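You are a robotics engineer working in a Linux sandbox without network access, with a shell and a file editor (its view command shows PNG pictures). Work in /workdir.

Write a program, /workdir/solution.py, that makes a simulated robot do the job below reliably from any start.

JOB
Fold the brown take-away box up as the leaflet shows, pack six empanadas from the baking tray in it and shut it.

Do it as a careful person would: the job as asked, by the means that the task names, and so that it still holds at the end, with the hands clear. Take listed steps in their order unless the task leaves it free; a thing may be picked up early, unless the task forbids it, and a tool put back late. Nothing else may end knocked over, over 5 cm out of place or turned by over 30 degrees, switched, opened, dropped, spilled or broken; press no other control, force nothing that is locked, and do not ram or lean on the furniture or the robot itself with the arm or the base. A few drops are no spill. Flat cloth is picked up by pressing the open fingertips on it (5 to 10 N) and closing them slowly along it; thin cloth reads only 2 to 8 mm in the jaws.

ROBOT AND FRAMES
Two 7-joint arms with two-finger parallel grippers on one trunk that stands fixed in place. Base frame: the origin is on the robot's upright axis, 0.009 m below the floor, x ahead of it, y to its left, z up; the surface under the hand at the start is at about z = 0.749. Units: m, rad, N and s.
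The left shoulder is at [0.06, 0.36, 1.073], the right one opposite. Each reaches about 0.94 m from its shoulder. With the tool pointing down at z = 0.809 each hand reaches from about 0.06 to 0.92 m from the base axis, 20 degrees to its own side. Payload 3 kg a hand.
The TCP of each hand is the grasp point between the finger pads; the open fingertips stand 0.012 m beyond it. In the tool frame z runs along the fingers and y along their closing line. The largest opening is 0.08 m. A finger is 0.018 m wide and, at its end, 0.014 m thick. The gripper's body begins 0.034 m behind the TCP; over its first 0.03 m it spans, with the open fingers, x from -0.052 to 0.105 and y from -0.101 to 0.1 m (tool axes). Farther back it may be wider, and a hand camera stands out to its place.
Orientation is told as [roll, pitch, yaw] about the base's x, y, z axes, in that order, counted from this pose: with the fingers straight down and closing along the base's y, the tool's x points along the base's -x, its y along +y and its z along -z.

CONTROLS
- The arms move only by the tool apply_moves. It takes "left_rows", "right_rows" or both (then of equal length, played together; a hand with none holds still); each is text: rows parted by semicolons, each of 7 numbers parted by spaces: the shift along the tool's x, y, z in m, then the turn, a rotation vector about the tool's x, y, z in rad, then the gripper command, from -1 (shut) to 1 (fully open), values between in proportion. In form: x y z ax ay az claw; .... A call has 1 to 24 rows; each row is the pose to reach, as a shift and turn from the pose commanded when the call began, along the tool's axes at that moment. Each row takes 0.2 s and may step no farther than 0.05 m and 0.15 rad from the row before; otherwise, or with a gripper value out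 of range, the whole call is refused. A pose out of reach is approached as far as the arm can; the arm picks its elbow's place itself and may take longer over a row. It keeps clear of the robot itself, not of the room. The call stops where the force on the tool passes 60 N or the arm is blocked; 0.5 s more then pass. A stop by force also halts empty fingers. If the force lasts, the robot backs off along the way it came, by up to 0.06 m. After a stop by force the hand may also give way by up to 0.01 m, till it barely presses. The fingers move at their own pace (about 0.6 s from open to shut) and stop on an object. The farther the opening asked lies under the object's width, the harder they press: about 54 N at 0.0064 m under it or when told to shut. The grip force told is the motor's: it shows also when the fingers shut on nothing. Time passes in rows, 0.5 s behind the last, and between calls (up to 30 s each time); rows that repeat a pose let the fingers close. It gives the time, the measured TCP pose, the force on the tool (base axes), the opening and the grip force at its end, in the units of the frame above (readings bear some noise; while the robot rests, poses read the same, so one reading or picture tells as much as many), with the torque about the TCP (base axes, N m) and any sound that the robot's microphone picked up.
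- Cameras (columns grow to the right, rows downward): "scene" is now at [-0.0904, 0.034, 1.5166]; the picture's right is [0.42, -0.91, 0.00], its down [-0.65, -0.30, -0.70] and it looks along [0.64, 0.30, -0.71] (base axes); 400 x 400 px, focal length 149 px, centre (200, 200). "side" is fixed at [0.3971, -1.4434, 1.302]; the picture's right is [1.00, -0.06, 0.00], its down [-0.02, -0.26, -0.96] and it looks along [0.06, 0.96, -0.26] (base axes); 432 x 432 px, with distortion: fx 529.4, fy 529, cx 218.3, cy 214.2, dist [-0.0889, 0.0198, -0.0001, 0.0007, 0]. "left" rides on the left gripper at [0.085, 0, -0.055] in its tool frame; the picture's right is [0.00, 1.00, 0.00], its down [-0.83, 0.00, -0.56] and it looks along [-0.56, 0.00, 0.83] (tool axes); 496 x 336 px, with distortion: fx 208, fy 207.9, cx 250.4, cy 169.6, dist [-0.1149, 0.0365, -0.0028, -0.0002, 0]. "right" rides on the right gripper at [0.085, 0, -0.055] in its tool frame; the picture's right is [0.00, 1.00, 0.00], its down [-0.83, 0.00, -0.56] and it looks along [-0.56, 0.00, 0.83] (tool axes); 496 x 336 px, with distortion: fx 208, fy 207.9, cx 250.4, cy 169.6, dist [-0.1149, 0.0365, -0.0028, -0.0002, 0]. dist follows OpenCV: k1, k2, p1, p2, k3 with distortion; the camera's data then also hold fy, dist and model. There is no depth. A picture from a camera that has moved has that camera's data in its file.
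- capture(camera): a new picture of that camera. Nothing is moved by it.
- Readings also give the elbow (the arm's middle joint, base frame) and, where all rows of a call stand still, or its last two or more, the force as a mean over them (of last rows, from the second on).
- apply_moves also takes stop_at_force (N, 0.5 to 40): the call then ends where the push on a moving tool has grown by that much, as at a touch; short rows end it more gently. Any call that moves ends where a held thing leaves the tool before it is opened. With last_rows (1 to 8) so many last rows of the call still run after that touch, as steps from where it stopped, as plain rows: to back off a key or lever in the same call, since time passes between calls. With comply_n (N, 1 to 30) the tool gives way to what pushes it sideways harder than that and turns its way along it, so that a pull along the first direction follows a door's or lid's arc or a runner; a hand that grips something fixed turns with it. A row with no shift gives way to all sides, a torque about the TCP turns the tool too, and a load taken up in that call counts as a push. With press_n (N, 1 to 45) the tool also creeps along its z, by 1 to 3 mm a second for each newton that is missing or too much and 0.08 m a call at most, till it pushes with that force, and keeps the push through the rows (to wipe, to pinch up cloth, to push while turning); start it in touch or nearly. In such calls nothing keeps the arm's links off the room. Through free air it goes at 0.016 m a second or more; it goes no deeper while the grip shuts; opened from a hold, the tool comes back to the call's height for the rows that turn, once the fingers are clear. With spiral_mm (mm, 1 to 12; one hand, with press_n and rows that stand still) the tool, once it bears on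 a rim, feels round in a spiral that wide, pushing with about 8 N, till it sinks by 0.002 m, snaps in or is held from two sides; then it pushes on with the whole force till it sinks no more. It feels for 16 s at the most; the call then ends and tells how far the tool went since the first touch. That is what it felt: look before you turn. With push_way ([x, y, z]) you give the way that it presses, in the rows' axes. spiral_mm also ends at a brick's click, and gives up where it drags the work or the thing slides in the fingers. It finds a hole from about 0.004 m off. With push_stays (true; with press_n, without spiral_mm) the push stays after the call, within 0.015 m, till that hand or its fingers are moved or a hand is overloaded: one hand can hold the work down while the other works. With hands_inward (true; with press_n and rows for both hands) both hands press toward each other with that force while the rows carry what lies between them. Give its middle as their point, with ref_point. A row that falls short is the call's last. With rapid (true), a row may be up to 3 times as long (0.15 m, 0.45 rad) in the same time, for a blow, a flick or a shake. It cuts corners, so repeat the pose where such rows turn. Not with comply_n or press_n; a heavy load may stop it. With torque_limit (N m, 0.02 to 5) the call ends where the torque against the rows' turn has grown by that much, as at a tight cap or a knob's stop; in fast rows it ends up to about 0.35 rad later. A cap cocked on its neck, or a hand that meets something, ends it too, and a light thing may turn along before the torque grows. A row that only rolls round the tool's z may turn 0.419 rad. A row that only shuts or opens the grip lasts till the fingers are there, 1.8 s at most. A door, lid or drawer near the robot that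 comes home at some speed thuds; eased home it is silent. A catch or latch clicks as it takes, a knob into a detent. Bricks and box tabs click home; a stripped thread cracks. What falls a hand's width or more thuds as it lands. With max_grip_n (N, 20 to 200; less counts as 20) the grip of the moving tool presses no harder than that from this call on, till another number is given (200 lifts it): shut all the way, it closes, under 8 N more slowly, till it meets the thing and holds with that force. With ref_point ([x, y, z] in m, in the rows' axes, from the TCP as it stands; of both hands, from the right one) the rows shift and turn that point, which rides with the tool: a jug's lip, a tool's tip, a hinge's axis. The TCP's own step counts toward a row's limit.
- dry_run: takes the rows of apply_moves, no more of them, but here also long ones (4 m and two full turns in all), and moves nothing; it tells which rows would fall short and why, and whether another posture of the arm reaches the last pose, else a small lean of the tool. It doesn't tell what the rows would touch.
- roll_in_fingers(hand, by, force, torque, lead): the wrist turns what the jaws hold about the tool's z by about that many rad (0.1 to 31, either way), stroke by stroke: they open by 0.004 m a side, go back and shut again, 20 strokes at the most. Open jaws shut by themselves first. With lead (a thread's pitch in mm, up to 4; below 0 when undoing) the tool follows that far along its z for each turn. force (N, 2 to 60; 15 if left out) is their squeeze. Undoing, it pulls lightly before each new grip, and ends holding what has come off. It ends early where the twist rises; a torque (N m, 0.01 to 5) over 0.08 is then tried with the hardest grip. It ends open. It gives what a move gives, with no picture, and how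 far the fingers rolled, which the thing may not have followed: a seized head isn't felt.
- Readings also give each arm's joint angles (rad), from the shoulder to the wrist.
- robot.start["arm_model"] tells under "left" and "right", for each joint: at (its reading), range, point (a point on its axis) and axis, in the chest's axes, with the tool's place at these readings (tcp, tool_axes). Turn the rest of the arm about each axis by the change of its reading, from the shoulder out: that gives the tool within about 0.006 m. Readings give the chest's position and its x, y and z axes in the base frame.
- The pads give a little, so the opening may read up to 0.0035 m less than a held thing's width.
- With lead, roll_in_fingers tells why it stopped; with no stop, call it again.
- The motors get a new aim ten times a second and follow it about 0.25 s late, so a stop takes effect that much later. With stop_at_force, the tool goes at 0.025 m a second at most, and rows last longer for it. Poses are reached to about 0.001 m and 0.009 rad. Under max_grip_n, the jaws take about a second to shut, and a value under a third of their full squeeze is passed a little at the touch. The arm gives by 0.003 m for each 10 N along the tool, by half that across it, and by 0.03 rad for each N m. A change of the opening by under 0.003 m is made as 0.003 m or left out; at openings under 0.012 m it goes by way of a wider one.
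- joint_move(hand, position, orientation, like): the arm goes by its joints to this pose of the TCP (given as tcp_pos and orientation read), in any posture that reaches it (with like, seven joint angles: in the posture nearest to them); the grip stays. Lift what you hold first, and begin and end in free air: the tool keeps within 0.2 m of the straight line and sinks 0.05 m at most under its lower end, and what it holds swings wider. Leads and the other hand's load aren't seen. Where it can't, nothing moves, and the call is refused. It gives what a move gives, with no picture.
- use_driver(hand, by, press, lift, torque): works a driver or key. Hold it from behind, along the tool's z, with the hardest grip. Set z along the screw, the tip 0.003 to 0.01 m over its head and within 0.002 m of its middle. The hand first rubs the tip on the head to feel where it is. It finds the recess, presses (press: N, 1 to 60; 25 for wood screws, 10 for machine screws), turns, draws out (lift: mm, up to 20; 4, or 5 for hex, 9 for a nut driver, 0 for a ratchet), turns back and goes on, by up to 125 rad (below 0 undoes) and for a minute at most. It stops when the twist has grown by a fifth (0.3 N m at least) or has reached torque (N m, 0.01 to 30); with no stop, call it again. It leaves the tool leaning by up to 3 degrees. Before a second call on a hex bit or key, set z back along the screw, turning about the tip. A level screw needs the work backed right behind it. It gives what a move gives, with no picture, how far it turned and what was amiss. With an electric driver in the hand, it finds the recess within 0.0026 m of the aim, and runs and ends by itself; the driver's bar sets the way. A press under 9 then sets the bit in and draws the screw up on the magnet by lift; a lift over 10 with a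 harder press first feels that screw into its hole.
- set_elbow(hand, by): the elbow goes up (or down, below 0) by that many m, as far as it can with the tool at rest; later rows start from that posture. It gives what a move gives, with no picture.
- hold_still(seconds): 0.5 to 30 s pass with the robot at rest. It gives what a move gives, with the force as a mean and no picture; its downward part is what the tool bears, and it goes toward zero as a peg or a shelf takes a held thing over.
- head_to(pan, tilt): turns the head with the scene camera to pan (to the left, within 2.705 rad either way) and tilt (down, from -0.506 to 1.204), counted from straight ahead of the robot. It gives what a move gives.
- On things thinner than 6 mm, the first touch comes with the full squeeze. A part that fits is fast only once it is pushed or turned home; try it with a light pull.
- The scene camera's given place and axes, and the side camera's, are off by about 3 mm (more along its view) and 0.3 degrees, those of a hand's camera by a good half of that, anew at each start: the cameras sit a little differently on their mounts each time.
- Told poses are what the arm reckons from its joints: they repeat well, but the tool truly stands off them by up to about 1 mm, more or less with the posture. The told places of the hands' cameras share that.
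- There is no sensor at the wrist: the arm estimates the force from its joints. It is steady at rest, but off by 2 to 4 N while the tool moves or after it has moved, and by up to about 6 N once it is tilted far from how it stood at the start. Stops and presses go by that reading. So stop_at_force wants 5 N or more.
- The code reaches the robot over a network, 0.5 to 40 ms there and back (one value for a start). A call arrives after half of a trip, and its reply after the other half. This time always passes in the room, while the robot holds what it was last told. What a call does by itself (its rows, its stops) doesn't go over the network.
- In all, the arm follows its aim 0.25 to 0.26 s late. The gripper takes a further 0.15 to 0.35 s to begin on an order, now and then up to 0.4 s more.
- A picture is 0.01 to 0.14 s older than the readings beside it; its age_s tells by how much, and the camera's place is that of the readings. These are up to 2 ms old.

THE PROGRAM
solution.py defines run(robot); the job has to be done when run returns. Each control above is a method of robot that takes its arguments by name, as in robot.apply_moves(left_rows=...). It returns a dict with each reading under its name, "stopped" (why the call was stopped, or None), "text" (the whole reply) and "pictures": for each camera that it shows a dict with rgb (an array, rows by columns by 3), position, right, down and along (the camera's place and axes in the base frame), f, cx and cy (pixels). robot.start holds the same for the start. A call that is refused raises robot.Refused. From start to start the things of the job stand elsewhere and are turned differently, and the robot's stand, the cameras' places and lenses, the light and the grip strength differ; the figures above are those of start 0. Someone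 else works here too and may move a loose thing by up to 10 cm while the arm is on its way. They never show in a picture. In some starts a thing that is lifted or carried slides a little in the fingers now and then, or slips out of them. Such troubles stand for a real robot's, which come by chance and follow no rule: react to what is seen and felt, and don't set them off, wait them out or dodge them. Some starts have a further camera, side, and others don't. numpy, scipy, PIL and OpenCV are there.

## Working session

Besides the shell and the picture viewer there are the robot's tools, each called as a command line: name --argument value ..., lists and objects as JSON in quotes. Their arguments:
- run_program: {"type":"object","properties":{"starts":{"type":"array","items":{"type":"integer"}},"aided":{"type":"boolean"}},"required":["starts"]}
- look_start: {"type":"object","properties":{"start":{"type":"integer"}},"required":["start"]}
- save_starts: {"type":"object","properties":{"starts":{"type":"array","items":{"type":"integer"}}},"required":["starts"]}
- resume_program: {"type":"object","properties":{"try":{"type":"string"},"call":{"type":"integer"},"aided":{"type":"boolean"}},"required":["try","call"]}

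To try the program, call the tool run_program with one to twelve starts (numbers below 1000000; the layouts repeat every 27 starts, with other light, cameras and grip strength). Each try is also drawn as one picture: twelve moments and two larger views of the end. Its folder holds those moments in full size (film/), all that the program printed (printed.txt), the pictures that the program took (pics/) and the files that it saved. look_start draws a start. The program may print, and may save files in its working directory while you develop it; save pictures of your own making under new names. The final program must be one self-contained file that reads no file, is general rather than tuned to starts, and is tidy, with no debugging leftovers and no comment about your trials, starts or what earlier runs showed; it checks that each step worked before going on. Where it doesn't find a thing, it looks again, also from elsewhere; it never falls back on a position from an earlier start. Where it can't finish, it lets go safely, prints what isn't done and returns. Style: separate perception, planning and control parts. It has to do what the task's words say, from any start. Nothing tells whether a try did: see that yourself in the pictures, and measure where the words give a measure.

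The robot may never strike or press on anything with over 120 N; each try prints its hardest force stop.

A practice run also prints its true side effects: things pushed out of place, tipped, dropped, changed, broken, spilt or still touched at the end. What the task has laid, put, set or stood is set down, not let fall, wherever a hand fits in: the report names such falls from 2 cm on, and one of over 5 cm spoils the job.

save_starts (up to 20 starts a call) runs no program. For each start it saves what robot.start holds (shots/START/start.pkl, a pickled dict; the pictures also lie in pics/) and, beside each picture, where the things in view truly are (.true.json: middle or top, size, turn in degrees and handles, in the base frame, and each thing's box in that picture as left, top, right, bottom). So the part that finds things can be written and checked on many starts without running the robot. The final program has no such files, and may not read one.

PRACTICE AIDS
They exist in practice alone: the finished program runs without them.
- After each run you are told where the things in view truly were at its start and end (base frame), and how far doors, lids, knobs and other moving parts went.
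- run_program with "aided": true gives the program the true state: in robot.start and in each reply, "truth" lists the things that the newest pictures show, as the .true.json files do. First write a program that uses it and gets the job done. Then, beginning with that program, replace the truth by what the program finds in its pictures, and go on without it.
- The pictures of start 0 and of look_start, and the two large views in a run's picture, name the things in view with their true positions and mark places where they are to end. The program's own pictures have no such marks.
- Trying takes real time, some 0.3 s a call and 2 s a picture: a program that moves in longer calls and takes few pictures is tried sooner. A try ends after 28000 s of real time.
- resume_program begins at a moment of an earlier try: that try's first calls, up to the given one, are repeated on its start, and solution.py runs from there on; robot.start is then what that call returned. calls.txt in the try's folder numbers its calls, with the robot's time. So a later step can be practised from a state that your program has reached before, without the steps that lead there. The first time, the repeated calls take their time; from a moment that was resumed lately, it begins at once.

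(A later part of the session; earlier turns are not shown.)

```bash
cd /workdir && cat src/e1.py | cut -c1-260 && cat tools/t.py && cat src/base.py | cut -c1-220
```

```text
Run 019/020: src/e1.py Stroke.stick (0->50/55, rest 26-28) + Stroke.fold (->136, rest 79; th=clip(.6*(phi-25),th0,25)) work. First lift needs B really ON the table at squeeze (hover 0.5 mm fails).
Run 022: e1.py ear() works (152->88); B must pass side's end wider (side may be 73deg; got 30 N). Pre-crease of inner wall goes all into H3 (141->82), H2 stays 1.
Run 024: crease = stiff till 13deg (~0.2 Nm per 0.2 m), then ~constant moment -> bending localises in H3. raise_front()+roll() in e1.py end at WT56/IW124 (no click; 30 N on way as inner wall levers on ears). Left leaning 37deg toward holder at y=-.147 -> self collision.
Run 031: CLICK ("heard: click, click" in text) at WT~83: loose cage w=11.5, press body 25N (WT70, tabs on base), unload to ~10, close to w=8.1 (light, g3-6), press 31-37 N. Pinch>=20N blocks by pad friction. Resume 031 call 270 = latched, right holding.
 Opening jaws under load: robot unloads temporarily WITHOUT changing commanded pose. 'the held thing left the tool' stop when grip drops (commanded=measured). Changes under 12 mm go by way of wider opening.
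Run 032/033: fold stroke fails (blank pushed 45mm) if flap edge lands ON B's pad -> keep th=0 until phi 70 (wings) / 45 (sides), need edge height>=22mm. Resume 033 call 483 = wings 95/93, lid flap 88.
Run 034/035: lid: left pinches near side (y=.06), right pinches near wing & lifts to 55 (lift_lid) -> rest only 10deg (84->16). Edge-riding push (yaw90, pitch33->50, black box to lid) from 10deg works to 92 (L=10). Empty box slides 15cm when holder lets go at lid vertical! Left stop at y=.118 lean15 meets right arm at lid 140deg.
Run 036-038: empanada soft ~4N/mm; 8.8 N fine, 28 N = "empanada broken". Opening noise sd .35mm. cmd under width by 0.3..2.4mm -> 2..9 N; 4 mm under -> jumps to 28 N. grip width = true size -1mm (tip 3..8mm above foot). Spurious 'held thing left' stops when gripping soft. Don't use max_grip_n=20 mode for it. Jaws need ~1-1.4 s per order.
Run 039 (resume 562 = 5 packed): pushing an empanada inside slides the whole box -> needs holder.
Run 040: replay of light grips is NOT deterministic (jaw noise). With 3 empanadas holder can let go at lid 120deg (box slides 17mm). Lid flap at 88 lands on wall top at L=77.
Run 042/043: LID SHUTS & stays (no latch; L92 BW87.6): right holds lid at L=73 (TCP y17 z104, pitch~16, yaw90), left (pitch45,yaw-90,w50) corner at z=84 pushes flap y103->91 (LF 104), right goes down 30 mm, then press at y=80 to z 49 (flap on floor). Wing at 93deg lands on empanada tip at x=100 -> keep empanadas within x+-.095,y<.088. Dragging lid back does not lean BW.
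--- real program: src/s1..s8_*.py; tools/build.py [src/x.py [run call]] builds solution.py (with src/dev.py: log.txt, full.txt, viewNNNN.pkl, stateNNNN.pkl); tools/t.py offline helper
T=0.0024; FT=0.014
LOG=open('log.txt','w')
NC=[0]
def P(*a): print('#%d'%NC[0],*a,file=LOG,flush=True)
class Count:
    def __init__(s,r,n=0): s.r=r; s.start=r.start; NC[0]=n
    def __getattr__(s,k):
        def f(**kw): NC[0]+=1; return getattr(s.r,k)(**kw)
        return f
def ang(b,name):
    if name=='roll': return ang(b,'wall top')+ang(b,'inner wall')
    for t in b.last['truth']:
        if t['name'][20:]==name: return t['now']*D
    return np.nan
class Stroke:
    def __init__(s,b,h,name,hinge,out,L,yaw,verbose=1):
        s.b,s.h,s.name,s.hinge,s.L,s.v=b,h,name,hinge,L,verbose
        s.u=V(np.cos(out),np.sin(out),0); s.ax=np.cross(V(0,0,1),-s.u)
        s.R1=rz(yaw)@R0; s.s=np.sign(s.R1[:,1]@-s.u)
    def pose(s,th,w,pr):
        R=Rot.from_rotvec(s.ax*th).as_matrix()@s.R1
        return (V(*s.hinge,T-pr)-s.u*s.uA-R@V(0,s.s*(w/2+FT),0.012),R,w)
    def rep(s,tag,lvl=1):
        b,h,L,u=s.b,s.h,s.L,s.u
        if lvl>s.v and not b.last['stopped']: return
        p,R=b.meas(h); wm=b.last[h+'_width']; bx=[t for t in b.last['truth'] if t['name']=='brown take-away box'][0]
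        sh=(b.Z.T@(np.array(bx['centre'])-b.c))@u
        th=np.arcsin(-s.s*R[2,1]); A=p+R@V(0,s.s*wm/2,0.012); B=p+R@V(0,-s.s*wm/2,0.012); f=ang(b,s.name)
        E=V(*s.hinge,T/2)+u*(sh+L*np.cos(f))+V(0,0,L*np.sin(f)); e=E-B
        P('%-5s th%.1f phi%.0f w%.1f g%.0f Fz%.0f M%.2f a%.0f gap%.0f h%.1f sh%.0f'%(tag,th/D,f/D,wm*1e3,b.last[h+'_grip_force'],b.F(h)[2],s.M(),((V(*s.hinge,0)-A)@u+sh)*1e3,e@R[:,1]*s.s*1e3,-e@R[:,2]*1e3,sh*1e3),b.last['stopped'] or '')
    def mv(s,*p,**k): s.b.play(**k,**{s.h:list(p)})
    def look(s):
        b,h=s.b,s.h; truebox(b); s.uA=0.03
        s.mv((b.at(h)[0]*[1,1,0]+[0,0,0.14],),s.pose(0,0.08,-0.13)); b.snap(h); truebox(b)
        return ang(b,s.name)
    def M(s): return -(s.b.Z.T@np.array(s.b.last[s.h+'_moment']))@s.ax
    def th(s): return np.arcsin(-s.s*s.b.meas(s.h)[1][2,1])
    def g(s): return s.b.last[s.h+'_grip_force']
    def step(s,th,pr):
        w=s.b.last[s.h+'_width']-0.0032; s.mv(*[s.pose(th,w,pr)]*3); s.rep('step',2); return w
    def stick(s,phi0,thmax=33,Fz=30,gap=0.004,hold=3):
        b,L=s.b,s.L
        a=0.079-gap-L*np.cos(phi0); w=0.079; s.uA=a+FT
        flat=L*np.sin(phi0)<0.003
        th=-2*D if flat else 3*D; pr=0.013
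        P('--- stick',s.name,'phi0 %.0f a %.0f'%(phi0/D,a*1e3))
        s.mv(s.pose(th,w,-0.06),s.pose(th,w,-0.006)); s.mv(s.pose(th,w,pr),step=0.003); s.rep('press',2)
        if flat:
            t0=s.th()
            for i in range(8):
                th+=(1.5 if i==0 else 0.5)*D; pr+=np.clip((Fz-b.F(s.h)[2])*0.0002,-0.001,0.002); s.mv(s.pose(th,w,pr)); s.rep('lean',2)
                if s.th()-t0>0.2*D: break
            th-=s.th()-t0+0.7*D; s.mv(s.pose(th,w,pr)); s.rep('back',2)
        for i in range(5):
            w=s.step(th,pr)
            if s.g()>8: break
        while th<thmax*D-1e-6:
            th+=(7 if th<2*D else 3)*D; pr+=np.clip((Fz-b.F(s.h)[2])*0.0002,-0.001,0.002)
            s.mv(s.pose(th,w,pr)); s.rep('tilt',2)
            n=0
            while s.g()<10 and n<2: w=s.step(th,pr); n+=1
            if s.g()<2: break
        b.last=b.r.hold_still(seconds=hold); s.rep('held')
        s.off(th,w)
    def off(s,th,w):
        p,R,_=s.pose(th,w,-0.002)
        s.mv((p,R,w),(p,R,w),(p,R,w),(p+[0,0,0.002],R,0.08),(p+[0,0,0.002],R,0.08),(p+[0,0,0.002],R,0.08),(p+[0,0,0.01]+s.u*0.01,R,0.08),(p+[0,0,0.08]+s.u*0.02,R,0.08)); s.rep('off')
    def fold(s,phi0,phi1,Fz=28,gap=0.005,hold=5,thend=25,amax=0.05):
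        b,L=s.b,s.L
        th0=np.clip(np.arcsin((L*np.sin(phi0)-0.028)/0.094),0*D,20*D)
        s.uA=min(amax+FT,(0.079-gap+FT-L*np.cos(phi0-th0))/np.cos(th0)); w=0.079; pr=0.013
        P('--- fold',s.name,'phi0 %.0f a %.0f'%(phi0/D,(s.uA-FT)*1e3))
        s.mv(s.pose(th0,w,-0.06),s.pose(th0,w,-0.006)); s.mv(s.pose(th0,w,pr),step=0.003); s.rep('press',2)
        rows=[]; path=[]
        phis=np.arange(phi0,phi1+0.01,0.5*D)
        for phi in phis:
            th=np.clip(0.6*(phi-(45 if L>0.046 else 70)*D),th0,thend*D); d=phi-th
            hh=s.uA*np.sin(th)+(0.018 if d<np.pi/2 else 0.001)
            wn=s.uA*np.cos(th)+min(L,hh/np.sin(d))*np.cos(d)+T/2/np.sin(d)*(hh/np.sin(d)<L)-FT-0.001
            while w-wn>0.0036 or phi==phis[-1] and w-wn>0.0015:
                w-=0.0036
                rows+=[s.pose(th,w,pr)]*2; path.append((th,w,phi))
                if len(rows)>=6 or phi==phis[-1]:
                    s.mv(*rows); rows=[]; s.rep('f%.0f'%(phi/D),2)
                    pr+=np.clip((Fz-b.F(s.h)[2])*0.0002,-0.002,0.002)
        if rows: s.mv(*rows)
        b.last=b.r.hold_still(seconds=hold); s.rep('held')
        back=[q for q in path[::-1] if q[2]>0.68*(phi1-13*D)-10*D]
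        s.mv(*[s.pose(th,w,pr*0.5) for th,w,_ in back]); s.rep('back',2)
        s.off(*back[-1][:2])
    def run(s,target,end):
        for i in range(5):
            f=s.look()
            if f>target*D: break
            if s.L*np.sin(f)<0.022: s.stick(f)
            else: s.fold(f,end*D); break

def up(b,h,z=0.14): b.go(h,b.at(h)[0]*[1,1,0]+[0,0,max(z,b.at(h)[0][2])])
def hold(b,h,x,y,yaw,pr=0.012,w=0.079):
    R=rz(yaw*D)@R0; up(b,h)
    b.play(**{h:[(tip((x,y,0.13),R),R,w),(tip((x,y,T+0.005),R),R,w)]}); b.go(h,tip((x,y,T-pr),R),R,step=0.003)
def angs(b): return ' '.join('%s=%.0f'%(''.join(x[0] for x in t['name'][20:].split()).upper(),t['now']) for t in b.last['truth'] if 'now' in t and abs(t['now'])>0.6)+''.join(' box%s y%.0f t%s'%(np.round(b.Z.T@(np.array(t['centre'])-b.c)*1e3).astype(int),t['yaw
def rep(b,h,tag): P(tag,'F',np.round(b.F(h)).astype(int),'w%.1f g%.0f'%(b.last[h+'_width']*1e3,b.last[h+'_grip_force']),angs(b),(b.last['stopped'] or '')[:90])
def ear(b,h,sx,sy,yaw,psi=28,z=0.025,v=False):
    truebox(b); R=rz(yaw*D)@R0
    def Q(p,q,w=79,z=z): return (tip((sx*(0.106-(p-w/2)/1e3),sy*(0.103+q/1e3),z),R),R,w/1e3)
    def mv(*a,step=0.006): b.play(step=step,**{h:list(a)})
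    up(b,h); mv(Q(-26+79,45,z=0.12),step=0.04); b.snap(h); mv(Q(-26+79,45,z=0.014),step=0.03)
    mv(Q(79,45,z=0.014),Q(22+79,35,z=0.016)); v and rep(b,h,'ear a')
    mv(*[Q(36+79,10,z=0.018)]*6); v and rep(b,h,'ear b')
    mv(Q(36+79,62),Q(32,62,44),step=0.02); v and rep(b,h,'ear b2')
    mv(Q(32,12,44),Q(26,8,38)); v and rep(b,h,'ear b3')
    mv(Q(26,-28,38)); v and rep(b,h,'ear c')
    w=2.6+37*np.tan(psi*D)
    mv(Q(w-3,-28,w),*[Q(w-3,-28,w)]*22); rep(b,h,'ear d')
    mv(Q(26,-28,38),Q(26,-28,38),Q(26,-28,38),Q(26,22,38)); mv(Q(26,22,38,0.12),step=0.03); rep(b,h,'ear e')
def rep2(b,h,tag): P(tag,'F',np.round(b.F(h)).astype(int),angs(b),(b.last['stopped'] or '')[:90],*[l for l in b.last['text'].split('\n') if 'heard' in l])
def lidpt(a1,a2,r,n,x=0):
    """point r along lid from lid hinge, n off the lid's inner face"""
    H=V(x,-0.1057-0.0523*np.cos(a1*D),T/2+0.0523*np.sin(a1*D)); a=(a1+a2)*D
    return H+r*V(0,-np.cos(a),np.sin(a))+n*V(0,np.sin(a),np.cos(a))
def lift_lid(b):
    truebox(b); R=rz(-90*D)@R0
    b.play(left=[(tip((-0.106,0.06,0.13),R),R,0.04),(tip((-0.106,0.06,0.025),R),R,0.04)]); b.play(left=[(None,None,0)],opts=dict(max_grip_n=20)); rep(b,'left','held')
    def G(a,w,n=0.032):
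        return (lidpt(a,0,0.155,n,-0.1025),rx(-(a-18)*D)@rz(90*D)@R0,w)
    h='right'; up(b,h); b.play(right=[G(0,0.04,0.13),G(0,0.04)]); b.play(right=[G(0,0)],opts=dict(max_grip_n=20)); rep(b,h,'held'); b.snap('scene')
    for a in (10,30,55):
        b.play(right=[G(a-10,0),G(a-5,0),G(a,0)],step=0.01); rep2(b,h,'lift %d'%a)
    b.last=b.r.hold_still(seconds=4)
    b.play(right=[G(a,0) for a in (45,35,25)],step=0.01); rep2(b,h,'back')
    b.play(right=[G(25,0.04)]); p,R,_=G(25,0); b.play(right=[(p-R[:,2]*0.06,)]); rep2(b,h,'free')
def pack(b,h='left'):
    truebox(b); b.snap('scene'); E=[t for t in b.last['truth'] if t['name']=='empanada']; W=0.041
    E.sort(key=lambda t:t['centre'][1]); P(len(E))
    for t,(x,y) in zip(E,[(0.051,0.072),(0.051,-0.075),(-0.051,0.072),(-0.051,-0.075),(0.051,0),(-0.051,0)]):
        p=b.Z.T@(np.array(t['centre'])-b.c)*[1,1,0]; R=b.Z.T@rz((t['yaw']-180)*D)@R0
        b.play(left=[(p+[0,0,0.1],R,0.055),(p+[0,0,0.0045+0.012+0.006],R,0.055)],opts=dict(max_grip_n=200))
        w=W-0.0004
        for i in range(4):
            b.play(left=[(None,None,w)]*4)
            if b.last[h+'_grip_force']>2.5: break
            b.play(left=[(None,None,w+0.005)]); w-=0.0008
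        g=b.last[h+'_grip_force']; y0=np.clip(y,-0.035,0.035)
        for q in ((p+[0,0,0.09],R),(V(x,y0,0.09),R0),(V(x,y0,0.0235),R0)):
            while b.play(left=[q],step=0.015)['stopped']: pass
        rep2(b,h,'placed g%.1f'%g)
        b.play(left=[(None,None,W+0.005)]*3); s=np.sign(y)
        b.play(left=[(V(x,y0,0.048),)],step=0.015)
        if s:
            y1=y0-s*(W/2+0.02)
            b.play(left=[(V(x,y1,0.048),None,0)]*6+[(V(x,y1,0.0235),),(V(x,y-s*(W/2+0.014),0.0235),),(V(x,y-s*(W/2+0.018),0.0235),)],step=0.008)
        b.play(left=[(b.at(h)[0]*[1,1,0]+[0,0,0.1],)]); b.snap(h)
    for t in b.last['truth']:
        if t['name']=='empanada': P(np.round(b.Z.T@(np.array(t['centre'])-b.c)*1e3),t['yaw'],t['tilt'])
def GL(a1,a2,gap=0):
    a=a1+a2; d=np.interp(a,(10,40,120),(0.014,0.022,0.03))
    lam=np.interp(a,(8,22,70,110,180),(33,50,45,45,5)); R=rx(lam*D)@rz(90*D)@R0
    if lam+a<90: return (lidpt(a1,a2,0.204+gap,-T/2)-R@V(-0.009,0,0.012-d),R,0.06)
    return (lidpt(a1,a2,0.204-d,-T/2-gap)-R@V(-0.009 if lam+a<180 else 0.009,0,0.012),R,0.06)
import pickle, json, glob, os, time, sys
for _f in ('s1_geometry','s2_perception','s3_planning'):
    if os.path.exists(f'/workdir/src/{_f}.py'): exec(compile(open(f'/workdir/src/{_f}.py').read(),_f,'exec'))
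np.set_printoptions(precision=4,suppress=True,linewidth=200)
def ori2R(o): return Rotation.from_euler('xyz',o).as_matrix()@DOWN
def poseof(d,h): return Pose(np.array(d[h+'_tcp_pos']),ori2R(d[h+'_orientation']),d[h+'_width'])
TN={'right side':('side',-1),'left side':('side',1),'back wall':'back','front wall':'front','wall top':'top','inner wall':'inner','lid':'lid','lid flap':'flap','right lid wing':('wing',-1),'left lid wing':('wing',1),
'right back ear':('ear',-1,-1),'left back ear':('ear',1,-1),'right front ear':('ear',-1,1),'left front ear':('ear',1,1)}
PIV={'right side':(-0.106,0),'left side':(0.106,0),'back wall':(0,-0.1057),'front wall':(0,0.1056),'lid':(0,-0.158),'lid flap':(0,-0.361),'right lid wing':(-0.1025,-0.2597),'left lid wing':(0.1025,-0.2597)}
def alltruth(k): return list({(t['name'],tuple(t.get('centre',[0]))):t for f in glob.glob(f'/workdir/shots/{k}/pics/*.true.json') for t in json.load(open(f))['things']}.values())
def truebox(T):
    A=[];B=[];st={};zs=[];y0=None
    for t in T:
        if t['name'][20:] in TN: st[TN[t['name'][20:]]]=t['now']
    for t in T:
        n=t['name'][20:]
        if t['name']=='brown take-away box': A.append((0,0));B.append(t['centre'][:2]); y0=t['yaw']+180; zs+=[t['centre'][2]-CARD/2,t['foot_top_z'][0]]
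        if n in PIV and ('lid' not in n or abs(st.get('back',0))<3): A.append(PIV[n]);B.append(t['pivot'][:2])
    if y0 is None: return None
    A=np.array(A);B=np.array(B); a=A-A.mean(0);c=B-B.mean(0); w=0.01
    y=np.degrees(np.arctan2((a[:,0]*c[:,1]-a[:,1]*c[:,0]).sum()+w*sin(y0),(a*c).sum()+w*cos(y0)))
    o=B.mean(0)-about_z(y)[:2,:2]@A.mean(0)
    return Box({'x':o[0],'y':o[1],'z':np.mean(zs),'yaw':y,**st})
def overlay(v,box,s=1):
    im=cv2.resize(v.rgb[:,:,::-1].astype(np.uint8),None,fx=s,fy=s); im[cv2.resize((~v.seen).astype(np.uint8),None,fx=s,fy=s)>0]//=2
    for p,_ in rims(box).values(): cv2.polylines(im,[np.round((v.project(p)*s-.5)*8).astype(np.int32)],True,(0,0,255),1,cv2.LINE_AA,3)
    return im
def montage(ims,cols,out='/workdir/v/c.png'):
    H=max(i.shape[0] for i in ims);W=max(i.shape[1] for i in ims)
    ims=[np.pad(i,((0,H-i.shape[0]),(0,W-i.shape[1]),(0,0))) for i in ims]
    while len(ims)%cols: ims.append(ims[0]*0)
    cv2.imwrite(out,np.vstack([np.hstack(ims[r:r+cols]) for r in range(0,len(ims),cols)]))
def startviews(k,cal=True):
    d=pickle.load(open(f'/workdir/shots/{k}/start.pkl','rb')); P={h:poseof(d,h) for h in HANDS}; V={}
    for h in HANDS:
        v=V[h]=View(d['pictures'][h]); v.err=mount_error(v,P[h])
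        if v.err is not None and cal: v.position+=P[h].axes@v.err
        v.classify(np.mean([v.near(v.warmth,finger_shaft(P[h],s),5) for s in (-1,1)]),hand_solids(P[h])+arm_solids(P[OTHER[h]]))
    v=V['scene']=View(d['pictures']['scene']); v.classify(np.median(v.warmth),arm_solids(P['left'])+arm_solids(P['right']))
    return d,V
import numpy as np, cv2, pickle, time
from scipy.spatial.transform import Rotation as Rot, Slerp
np.set_printoptions(precision=4,suppress=True,linewidth=200)
R0 = np.diag([-1.0, 1.0, -1.0])
D=np.pi/180
def ori2R(o): return Rot.from_euler('xyz', o).as_matrix() @ R0
def R2ori(R): return Rot.from_matrix(R @ R0).as_euler('xyz')
def rz(a): return Rot.from_rotvec([0,0,a]).as_matrix()
def ry(a): return Rot.from_rotvec([0,a,0]).as_matrix()
def rx(a): return Rot.from_rotvec([a,0,0]).as_matrix()
def V(*a): return np.array(a,float)
class Bot:
    """poses are in a work frame (c, Z); widths in m"""
    def __init__(s, robot):
        s.r=robot; s.last=robot.start; s.cmd={}; s.w={}; s.c=np.zeros(3); s.Z=np.eye(3); s.n=0; s.pics=[]; s.ang={}
        for h in ('left','right'):
            s.sync(h); s.w[h]=min(0.08,max(0,s.last[h+'_width']))
    def measb(s,h): return np.array(s.last[h+'_tcp_pos']), ori2R(s.last[h+'_orientation'])
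    def loc(s,pr): return s.Z.T@(pr[0]-s.c), s.Z.T@pr[1]
    def meas(s,h): return s.loc(s.measb(h))
    def at(s,h): return s.loc(s.cmd[h])
    def F(s,h): return s.Z.T@np.array(s.last[h+'_wrist_force'])
    def sync(s,h): s.cmd[h]=s.measb(h)
    def play(s,step=0.04,rstep=0.14,opts={},**paths):
        n=len(next(iter(paths.values()))); seq={h:[] for h in paths}
        cur={h:(*s.cmd[h],s.w[h]) for h in paths}
        for i in range(n):
            nxt={}; m=1
            for h,P in paths.items():
                p,R,w=(list(P[i])+[None,None])[:3]
                p=cur[h][0] if p is None else s.c+s.Z@np.array(p,float); R=cur[h][1] if R is None else s.Z@R; w=cur[h][2] if w is None else w
                rv=Rot.from_matrix(cur[h][1].T@R).as_rotvec(); nxt[h]=(p,R,w,rv)
                m=max(m,int(np.ceil(max(np.linalg.norm(p-cur[h][0])/step,np.linalg.norm(rv)/rstep))))
            for h in paths:
                p,R,w,rv=nxt[h]; p0,Ra,w0=cur[h]
                seq[h]+=[(p0+(p-p0)*k/m,Ra@Rot.from_rotvec(rv*k/m).as_matrix(),w) for k in range(1,m+1)]
                cur[h]=(p,R,w)
        N=len(next(iter(seq.values())))
        for i in range(0,N,24):
            kw={}
            for h in paths:
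                a,A=s.cmd[h]
                kw[h+'_rows']=';'.join(' '.join('%.5f'%v for v in [*(A.T@(q-a)),*Rot.from_matrix(A.T@Q).as_rotvec(),np.clip(w/0.04-1,-1,1)]) for q,Q,w in seq[h][i:i+24])
            s.last=s.r.apply_moves(**kw,**opts); s.n+=1
            for h in paths:
                q,Q,w=seq[h][i:i+24][-1]; s.cmd[h]=(q,Q); s.w[h]=w
            std=('time','chest','head','stops so','hardest')+tuple(h+k for h in ('left','right') for k in ('_tcp','_ori','_wrist_force:','_moment','_width','_grip','_joint','_elbow','_mean',' joints allow'))
            extra=[l for l in s.last['text'].split('\n') if not l.startswith(std)]
            if extra: print('   #%d'%s.n,' / '.join(extra).replace('the force on the tool changed by as much as was asked; the commanded pose now lies on the row','touch')[:260])
            for h in paths:
                e=np.linalg.norm(s.measb(h)[0]-s.cmd[h][0])
                if not s.last['stopped'] and 'press_n' not in opts and e>0.009+np.linalg.norm(s.F(h))*0.0007:
                    s.log('SHORT',h); raise SystemExit
            if s.last['stopped'] or 'press_n' in opts:
                for h in paths: s.sync(h)
            if s.last['stopped']: break
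        return s.last
    def go(s,h,p,R=None,w=None,step=0.04,**opts):
        return s.play(step=step,opts=opts,**{h:[(p,R,w)]})
    def snap(s,*cams):
        for c in cams:
            r=s.r.capture(camera=c); s.n+=1; s.pics.append(r['pictures'][c])
            if 'truth' in r: s.last['truth']=r['truth']
    def log(s,tag,*hs):
        o='#%d %s '%(s.n,tag)
        for h in hs: o+='%s p%s e%s F%s w%.1f '%(h[0],np.round(s.meas(h)[0]*1e3,1),np.round((s.meas(h)[0]-s.at(h)[0])*1e3,1),np.round(s.F(h),1),s.last[h+'_width']*1e3)
        print(o+s.tstr())
    def tstr(s):
        o=[]
        for t in s.last.get('truth',[]):
            if t['name']=='brown take-away box':
                v='box%s y%.0f t%s'%(np.round(s.Z.T@(np.array(t['centre'])-s.c)*1e3).astype(int),t['yaw'],t['tilt'])
                if s.ang.get('box')!=v: o.append(v)
                s.ang['box']=v
            if 'now' in t:
                n=''.join(x[0] for x in t['name'][20:].split()).upper()
                if abs(s.ang.get(n,0)-t['now'])>0.5: o.append('%s=%.0f'%(n,t['now']))
                s.ang[n]=t['now']
        return ' '.join(o)
def boxframe(truth):
    b=[t for t in truth if t['name']=='brown take-away box'][0]
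    return np.array(b['centre']), rz(np.radians(b['yaw']+180))
TIP=V(0,0,0.012)
def tip(p,R,off=TIP): return np.array(p,float)-R@off
PIV={'right side':(-0.106,0),'left side':(0.106,0),'back wall':(0,-0.1057),'front wall':(0,0.1056)}
PIVF={'lid':(0,-0.158),'lid flap':(0,-0.361),'right lid wing':(-0.1025,-0.2597),'left lid wing':(0.1025,-0.2597)}
def truebox(b,flat=True):
    A=[];B=[]
    for t in b.last['truth']:
        n=t['name'][20:]
        if t['name']=='brown take-away box': A.append((0,0));B.append(t['centre'][:2]); y0=(t['yaw']+180)*D
        P=PIV.get(n) or (flat and PIVF.get(n))
        if P: A.append(P);B.append(t['pivot'][:2])
    A=np.array(A);B=np.array(B); a=A-A.mean(0);c=B-B.mean(0)
    w=0.01
    y=np.arctan2((a[:,0]*c[:,1]-a[:,1]*c[:,0]).sum()+w*np.sin(y0),(a*c).sum()+w*np.cos(y0))
    b.Z=rz(y); b.c=np.r_[B.mean(0)-b.Z[:2,:2]@A.mean(0),b.c[2]]
```

View /workdir/start0/pics/000_scene.png

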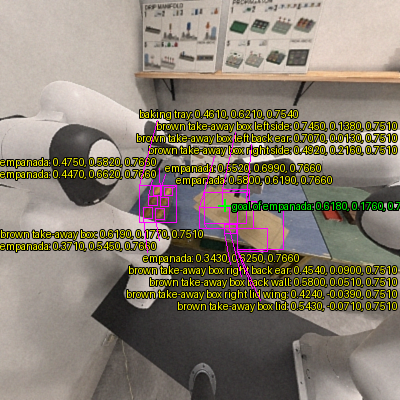

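```bash
cd /workdir && for r in 035 040 041 042 043; do echo "=== $r"; sed -n '/^def run/,$p' runs/${r}_*/solution.py | cut -c1-250; done; for r in 040 042 043; do echo "=== $r"; tail -22 runs/${r}_*/log.txt | sed -E 's/(LS|RS|LBE|RBE|LFE|RFE|FW|WT|IW)=[-0-9]+ //g; s/ +/ /g' | cut -c1-130; done
```

```text
=== 035
def run(robot):
    b=Bot(Count(robot,496)); h='right'; b.w['left']=0
    b.c=V(0.554,-0.0455,0.7487); b.Z=rz(10.7*D); truebox(b)
    a0=8
    def G(a1,a2,gap=0):
        a=a1+a2; d=np.interp(a,(10,40,120),(0.014,0.022,0.03))
        lam=np.interp(a,(8,22,70,100,180),(33,50,45,45,0)); R=rx(lam*D)@rz(90*D)@R0
        if lam+a<90: return (lidpt(a1,a2,0.204+gap,-T/2)-R@V(-0.009,0,0.012-d),R,0.05)
        return (lidpt(a1,a2,0.204-d,-T/2-gap)-R@V(-0.009,0,0.012),R,0.05)
    p,R,w=G(a0,0,0.015)
    b.play(right=[(V(0,-0.42,0.16),rz(90*D)@R0),(p+[0,-0.02,0.06],R,w),(p,R,w)]); rep2(b,h,'under'); b.snap('scene')
    for a in (15,22,30,40,55,70,85,92):
        b.play(right=[G(a-7,0),G(a-3,0),G(a,0)],step=0.01); rep2(b,h,'push %d'%a)
        if a==40: b.snap('scene')
    b.snap('scene')
    b.play(left=[(None,None,0.04)]); up(b,'left'); rep2(b,h,'left free')
    R=rx(-15*D)@rz(-90*D)@R0
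    b.play(left=[(tip((0,0.14,0.13),R),R,0.07),(tip((0,0.13,0.025),R),R,0.07),(tip((0,0.118,0.025),R),R,0.07)]); rep2(b,h,'stop')
    for a in (15,30,45,55,65,70,75,80,85,90,92):
        b.play(right=[G(90,a-2),G(90,a)],step=0.006); rep2(b,h,'push %d'%a)
        if a in (55,80): b.snap('scene')
        if abs(b.F(h)[2])>20: break
    b.snap('scene','right')
    b.last=b.r.hold_still(seconds=5)
    b.go(h,b.at(h)[0]+[0,0,0.03],step=0.005); rep2(b,h,'off')
    b.go(h,b.at(h)[0]+[0,-0.03,0.08],step=0.01); rep2(b,h,'off'); b.snap('scene','right')
=== 040
def run(robot):
    b=Bot(Count(robot,562)); h='right'
    b.c=V(0.554,-0.0455,0.7487); b.Z=rz(10.7*D); b.snap('scene'); truebox(b)
    R=rx(-18*D)@rz(-90*D)@R0
    b.play(left=[(tip((-0.106,0.10,0.13),R),R,0.04),(tip((-0.106,0.075,0.028),R),R,0.04)]); b.play(left=[(None,None,0)],opts=dict(max_grip_n=20)); rep(b,'left','held')
    def G(a,w,n=0.032):
        return (lidpt(a,0,0.155,n,-0.1025),rx(-(a-18)*D)@rz(90*D)@R0,w)
    up(b,h); b.play(right=[G(0,0.04,0.13),G(0,0.04)]); b.play(right=[G(0,0)],opts=dict(max_grip_n=20)); rep(b,h,'held'); b.snap('scene')
    b.play(right=[G(a,0) for a in range(5,66,5)],step=0.01); rep2(b,h,'lift')
    b.last=b.r.hold_still(seconds=6)
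    b.play(right=[G(a,0) for a in (55,45,35,25,15)],step=0.015); rep2(b,h,'back')
    b.play(right=[G(15,0.04)]); p,R,_=G(15,0); b.play(right=[(p-R[:,2]*0.06,)]); rep2(b,h,'free')
    G=GL; p,R,w=G(8,0,0.015)
    b.play(right=[(V(0,-0.42,0.16),rz(90*D)@R0),(p+[0,-0.02,0.06],R,w),(p,R,w)]); rep2(b,h,'under'); b.snap('scene')
    b.play(right=[G(a,0) for a in range(8,91,5)],step=0.01); rep2(b,h,'push')
    b.play(right=[G(90,a) for a in range(5,31,5)],step=0.01); rep2(b,h,'push')
    b.snap('scene')
    b.play(left=[(None,None,0.04)]); rep2(b,h,'left open'); b.play(left=[(V(-0.106,0.12,0.10),),(V(-0.106,0.27,0.14),)]); rep2(b,h,'left free'); b.snap('left')
    for a in (45,55,65,70,75,80,85,90,92):
        b.play(right=[G(90,a-2),G(90,a)],step=0.006); rep2(b,h,'push %d'%a)
        if a in (55,70,80): b.snap('left')
        if abs(b.F(h)[2])>20: break
    b.snap('scene','left')
    b.last=b.r.hold_still(seconds=5)
    b.go(h,b.at(h)[0]+[0,0,0.03],step=0.005); rep2(b,h,'off')
    b.go(h,b.at(h)[0]+[0,-0.03,0.08],step=0.01); rep2(b,h,'off'); b.snap('left')
=== 041
def run(robot):
    b=Bot(Count(robot,592)); h='right'
    b.c=V(0.554,-0.0455,0.7487); b.Z=rz(10.7*D); truebox(b,False)
    def rp(tag):
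        t=[t for t in b.last['truth'] if t['name'][20:]=='lid'][0]
        rep2(b,h,tag+' tip%s lidpiv%s'%(np.round(b.meas(h)[0]*1e3),np.round(b.Z.T@(np.array(t['pivot'])-b.c)*1e3)))
    rp('start')
    for d in ((-5,0),(-5,0),(-5,0),(0,-10),(0,-10),(0,-10),(4,-10),(4,-10),(4,-10),(0,-4),(0,-4),(0,-4),(0,-4)):
        b.go(h,b.at(h)[0]+V(0,*d)/1e3,step=0.003); rp(str(d))
        if abs(b.F(h)[2])>25: break
    b.snap('left')
    b.last=b.r.hold_still(seconds=5)
    b.go(h,b.at(h)[0]+[0,0,0.03],step=0.005); rp('off')
    b.go(h,b.at(h)[0]+[0,-0.01,0.04],step=0.01); rp('off'); b.snap('left')
=== 042
def run(robot):
    b=Bot(Count(robot,592)); h='right'
    b.c=V(0.554,-0.0455,0.7487); b.Z=rz(10.7*D); truebox(b,False)
    def rp(tag):
        t=[t for t in b.last['truth'] if t['name'][20:]=='lid'][0]
        rep2(b,h,tag+' tip%s lidpiv%s FL%s'%(np.round(b.meas(h)[0]*1e3),np.round(b.Z.T@(np.array(t['pivot'])-b.c)*1e3),np.round(b.F('left'))))
    b.go(h,b.at(h)[0]+V(0,-15,-6)/1e3,step=0.003); rp('start')
    R=rx(-45*D)@rz(-90*D)@R0
    def Q(y,z): return (V(0,y/1e3,z/1e3)-R@V(-0.009,0,0.012),R,0.05)
    b.play(left=[Q(160,100),Q(115,84)])
    for y in (103,99,95,91):
        b.play(left=[Q(y,84)],step=0.003); rp('left %d'%y)
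    for d in ((0,-8),(0,-6),(0,-6),(0,-8),(0,-8),(0,-6),(0,-4),(0,-4),(0,-4),(0,-4)):
        b.go(h,b.at(h)[0]+V(0,*d)/1e3,step=0.003); rp(str(d))
        if abs(b.F(h)[2])>20: break
    b.play(left=[Q(160,110)]); b.snap('left')
    b.last=b.r.hold_still(seconds=5)
    b.go(h,b.at(h)[0]+[0,0,0.03],step=0.005); rp('off')
    b.go(h,b.at(h)[0]+[0,-0.01,0.04],step=0.01); rp('off'); b.snap('left')
=== 043
def run(robot):
    b=Bot(Count(robot,610)); h='right'
    b.c=V(0.554,-0.0455,0.7487); b.Z=rz(10.7*D); truebox(b,False)
    def rp(tag):
        P(tag,'z%.1f'%(b.meas(h)[0][2]*1e3-12),np.round(b.F(h)),*['%s %.1f'%(n,ang(b,n)/D) for n in ('lid','back wall','lid flap','left lid wing')],*[l for l in b.last['text'].split('\n') if 'heard' in l])
    rp('start'); b.last=b.r.hold_still(seconds=30); rp('30s')
    R=rz(90*D)@R0
    b.go(h,tip((0,0.08,0.1),R),R)
    for z in (68,62,58,55,52,49,46,43,40):
        b.go(h,tip((0,0.08,z/1e3),R),step=0.003); rp('press %d'%z)
        if abs(b.F(h)[2])>25: break
    b.last=b.r.hold_still(seconds=20); rp('held')
    b.go(h,b.at(h)[0]+[0,0,0.04],step=0.005); rp('off')
    b.go(h,b.at(h)[0]+[0,-0.01,0.04],step=0.01); b.last=b.r.hold_still(seconds=30); rp('30s'); b.snap('left','right')
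=== 040
#565 held F [ 1 -2 0] w2.2 g56 LF=88 box[1 0 1] y-175 t0 
#568 held F [ 0 0 -1] w2.2 g56 RLW=90 LF=88 box[ 0 -1 1] y-175 t0 
#571 lift F [ 3 -1 -1] RLW=90 LF=88 L=7 box[-1 -1 2] y-175 t1 
#573 back F [0 1 3] RLW=90 LF=88 L=4 box[ 0 -1 1] y-175 t0 
#575 free F [1 0 0] RLW=90 LF=88 L=-2 box[0 0 1] y-175 t0 
#576 under F [-1 -1 0] LF=88 L=-2 RLW=90 box[ 0 -1 1] y-175 t0 
#580 push F [ 0 -3 -1] LF=88 L=9 RLW=90 box[0 0 1] y-175 t0 
#581 push F [ 1 -2 0] LF=88 L=29 RLW=90 box[0 0 1] y-174 t0 
#583 left open F [ 0 -2 1] LF=88 L=29 RLW=90 box[0 1 1] y-174 t0 
#584 left free F [ 0 -2 0] LF=88 L=27 RLW=90 LLW=93 BW=90 box[0 6 1] y-175 t0 
#586 push 45 F [ 0 -2 0] LF=88 L=41 LLW=93 RLW=90 BW=90 box[-1 12 1] y-175 t0 
#587 push 55 F [ 0 -1 0] L=51 LF=88 RLW=90 LLW=93 box[-1 14 1] y-175 t0 
#589 push 65 F [ 0 -1 0] L=62 LF=88 LLW=93 RLW=90 box[-1 16 1] y-175 t0 
#590 push 70 F [ 0 -2 1] L=67 LF=88 LLW=93 RLW=90 box[-1 17 1] y-175 t0 
#592 push 75 F [ 0 -1 2] L=73 LF=88 LLW=93 RLW=90 box[-1 17 1] y-175 t0 
#593 push 80 F [ 1 -3 2] L=77 LF=88 LLW=93 RLW=90 box[-2 35 1] y-175 t0 
#595 push 85 F [-6 -8 30] L=78 LF=86 LLW=93 RLW=90 box[ 1 39 1] y-175 t0 
#599 off F [ 1 0 -2] L=75 LF=71 RLW=90 LLW=93 box[-2 36 1] y-175 t0 
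#600 off F [ 1 1 -2] LF=72 L=55 LLW=93 RLW=90 box[-2 36 1] y-175 t0 
=== 042
#593 start tip[ -0. 17. 104.] lidpiv[ 0. -106. 53.] FL[ 2. 0. -1.] F [0 0 1] L=73 LF=88 LLW=93 RLW=90 BW=90 box[0 0 1] y-175 t0 
#595 left 103 tip[ -0. 17. 104.] lidpiv[ 0. -105. 53.] FL[1. 1. 1.] F [ 0 -1 0] LF=88 L=73 LLW=93 RLW=90 BW=90 box[0 1 1] y-175 t0
#596 left 99 tip[ -0. 17. 104.] lidpiv[ 0. -105. 53.] FL[ 0. -0. 1.] F [ 0 -1 0] LF=89 L=73 LLW=93 RLW=90 BW=90 box[1 1 1] y-175 t
#597 left 95 tip[ -0. 17. 104.] lidpiv[ 0. -105. 53.] FL[3. 2. 0.] F [ 1 -1 0] LF=96 L=73 LLW=93 RLW=90 BW=90 box[1 1 1] y-175 t0 
#598 left 91 tip[ -0. 17. 104.] lidpiv[ 0. -105. 53.] FL[2. 2. 0.] F [ 1 -2 0] LF=104 L=74 LLW=93 RLW=90 BW=90 box[1 1 1] y-175 t0
#599 (0, -8) tip[-0. 17. 95.] lidpiv[ -0. -108. 53.] FL[2. 2. 0.] F [ 0 -1 2] LF=100 L=77 LLW=93 RLW=90 BW=90 box[ 0 -2 1] y-175 t
#600 (0, -6) tip[-0. 17. 89.] lidpiv[ -0. -109. 53.] FL[2. 2. 0.] F [ 1 -1 1] LF=95 L=80 LLW=93 RLW=90 BW=90 box[ 0 -3 1] y-175 t0
#601 (0, -6) tip[-0. 17. 84.] lidpiv[ -0. -110. 53.] FL[ 2. 1. -0.] F [ 0 -1 2] L=84 LF=94 LLW=93 RLW=90 BW=89 box[ 0 -4 1] y-175 
#602 (0, -8) tip[-0. 17. 75.] lidpiv[ -0. -111. 53.] FL[ 2. -0. -0.] F [ 0 -1 1] L=88 LF=92 LLW=93 RLW=90 BW=89 box[ 0 -4 1] y-175
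#603 (0, -8) tip[-0. 18. 73.] lidpiv[ -0. -110. 53.] FL[ 2. 0. -0.] F [-3 0 12] L=88 LF=92 LLW=93 RLW=90 BW=90 box[ 0 -4 1] y-175 
#604 (0, -6) tip[ 0. 18. 72.] lidpiv[ 1. -110. 53.] FL[ 2. 0. -0.] F [-4 -1 21] L=88 LF=92 RLW=90 LLW=92 BW=90 box[ 0 -4 1] y-175 
#608 off tip[-0. 17. 91.] lidpiv[ 1. -113. 53.] FL[1. 1. 1.] F [ 0 0 -2] L=89 LF=90 RLW=90 LLW=89 BW=87 box[ 0 -5 1] y-175 t0 
#609 off tip[ -1. 7. 131.] lidpiv[ 1. -113. 53.] FL[1. 1. 1.] F [ 0 0 -3] L=89 LF=90 RLW=90 LLW=89 BW=87 box[ 0 -5 1] y-175 t0 
=== 043
#610 start z119.2 [-0. -0. -3.] lid 88.7 back wall 87.4 lid flap 90.1 left lid wing 88.8
#611 30s z119.3 [-0. -0. -3.] lid 88.7 back wall 87.4 lid flap 90.1 left lid wing 88.8
#613 press 68 z67.9 [ 1. -1. 1.] lid 88.8 back wall 87.4 lid flap 90.0 left lid wing 88.8
#614 press 62 z62.3 [ 1. -1. 1.] lid 90.3 back wall 87.5 lid flap 89.0 left lid wing 88.8
#615 press 58 z58.7 [ 2. -1. 0.] lid 91.3 back wall 87.7 lid flap 88.4 left lid wing 88.8
#616 press 55 z55.3 [ 1. -1. -0.] lid 92.1 back wall 87.8 lid flap 88.1 left lid wing 88.8
#617 press 52 z52.3 [ 0. -1. 1.] lid 92.9 back wall 88.1 lid flap 88.1 left lid wing 88.8
#618 press 49 z49.4 [ 0. -0. 1.] lid 93.4 back wall 88.4 lid flap 88.1 left lid wing 88.8
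#619 press 46 z49.2 [-1. -1. 6.] lid 93.2 back wall 88.6 lid flap 88.3 left lid wing 88.8
#620 press 43 z49.1 [-3. -1. 12.] lid 93.2 back wall 88.6 lid flap 88.3 left lid wing 88.8
#621 press 40 z49.2 [-5. -1. 18.] lid 92.1 back wall 89.7 lid flap 89.6 left lid wing 88.8
#622 held z49.2 [-4. -1. 18.] lid 92.1 back wall 89.7 lid flap 89.4 left lid wing 88.8
#623 off z80.1 [ 1. -1. -3.] lid 92.0 back wall 87.6 lid flap 87.8 left lid wing 88.8
#625 30s z120.1 [ 0. -0. -2.] lid 92.0 back wall 87.6 lid flap 87.8 left lid wing 88.8
```

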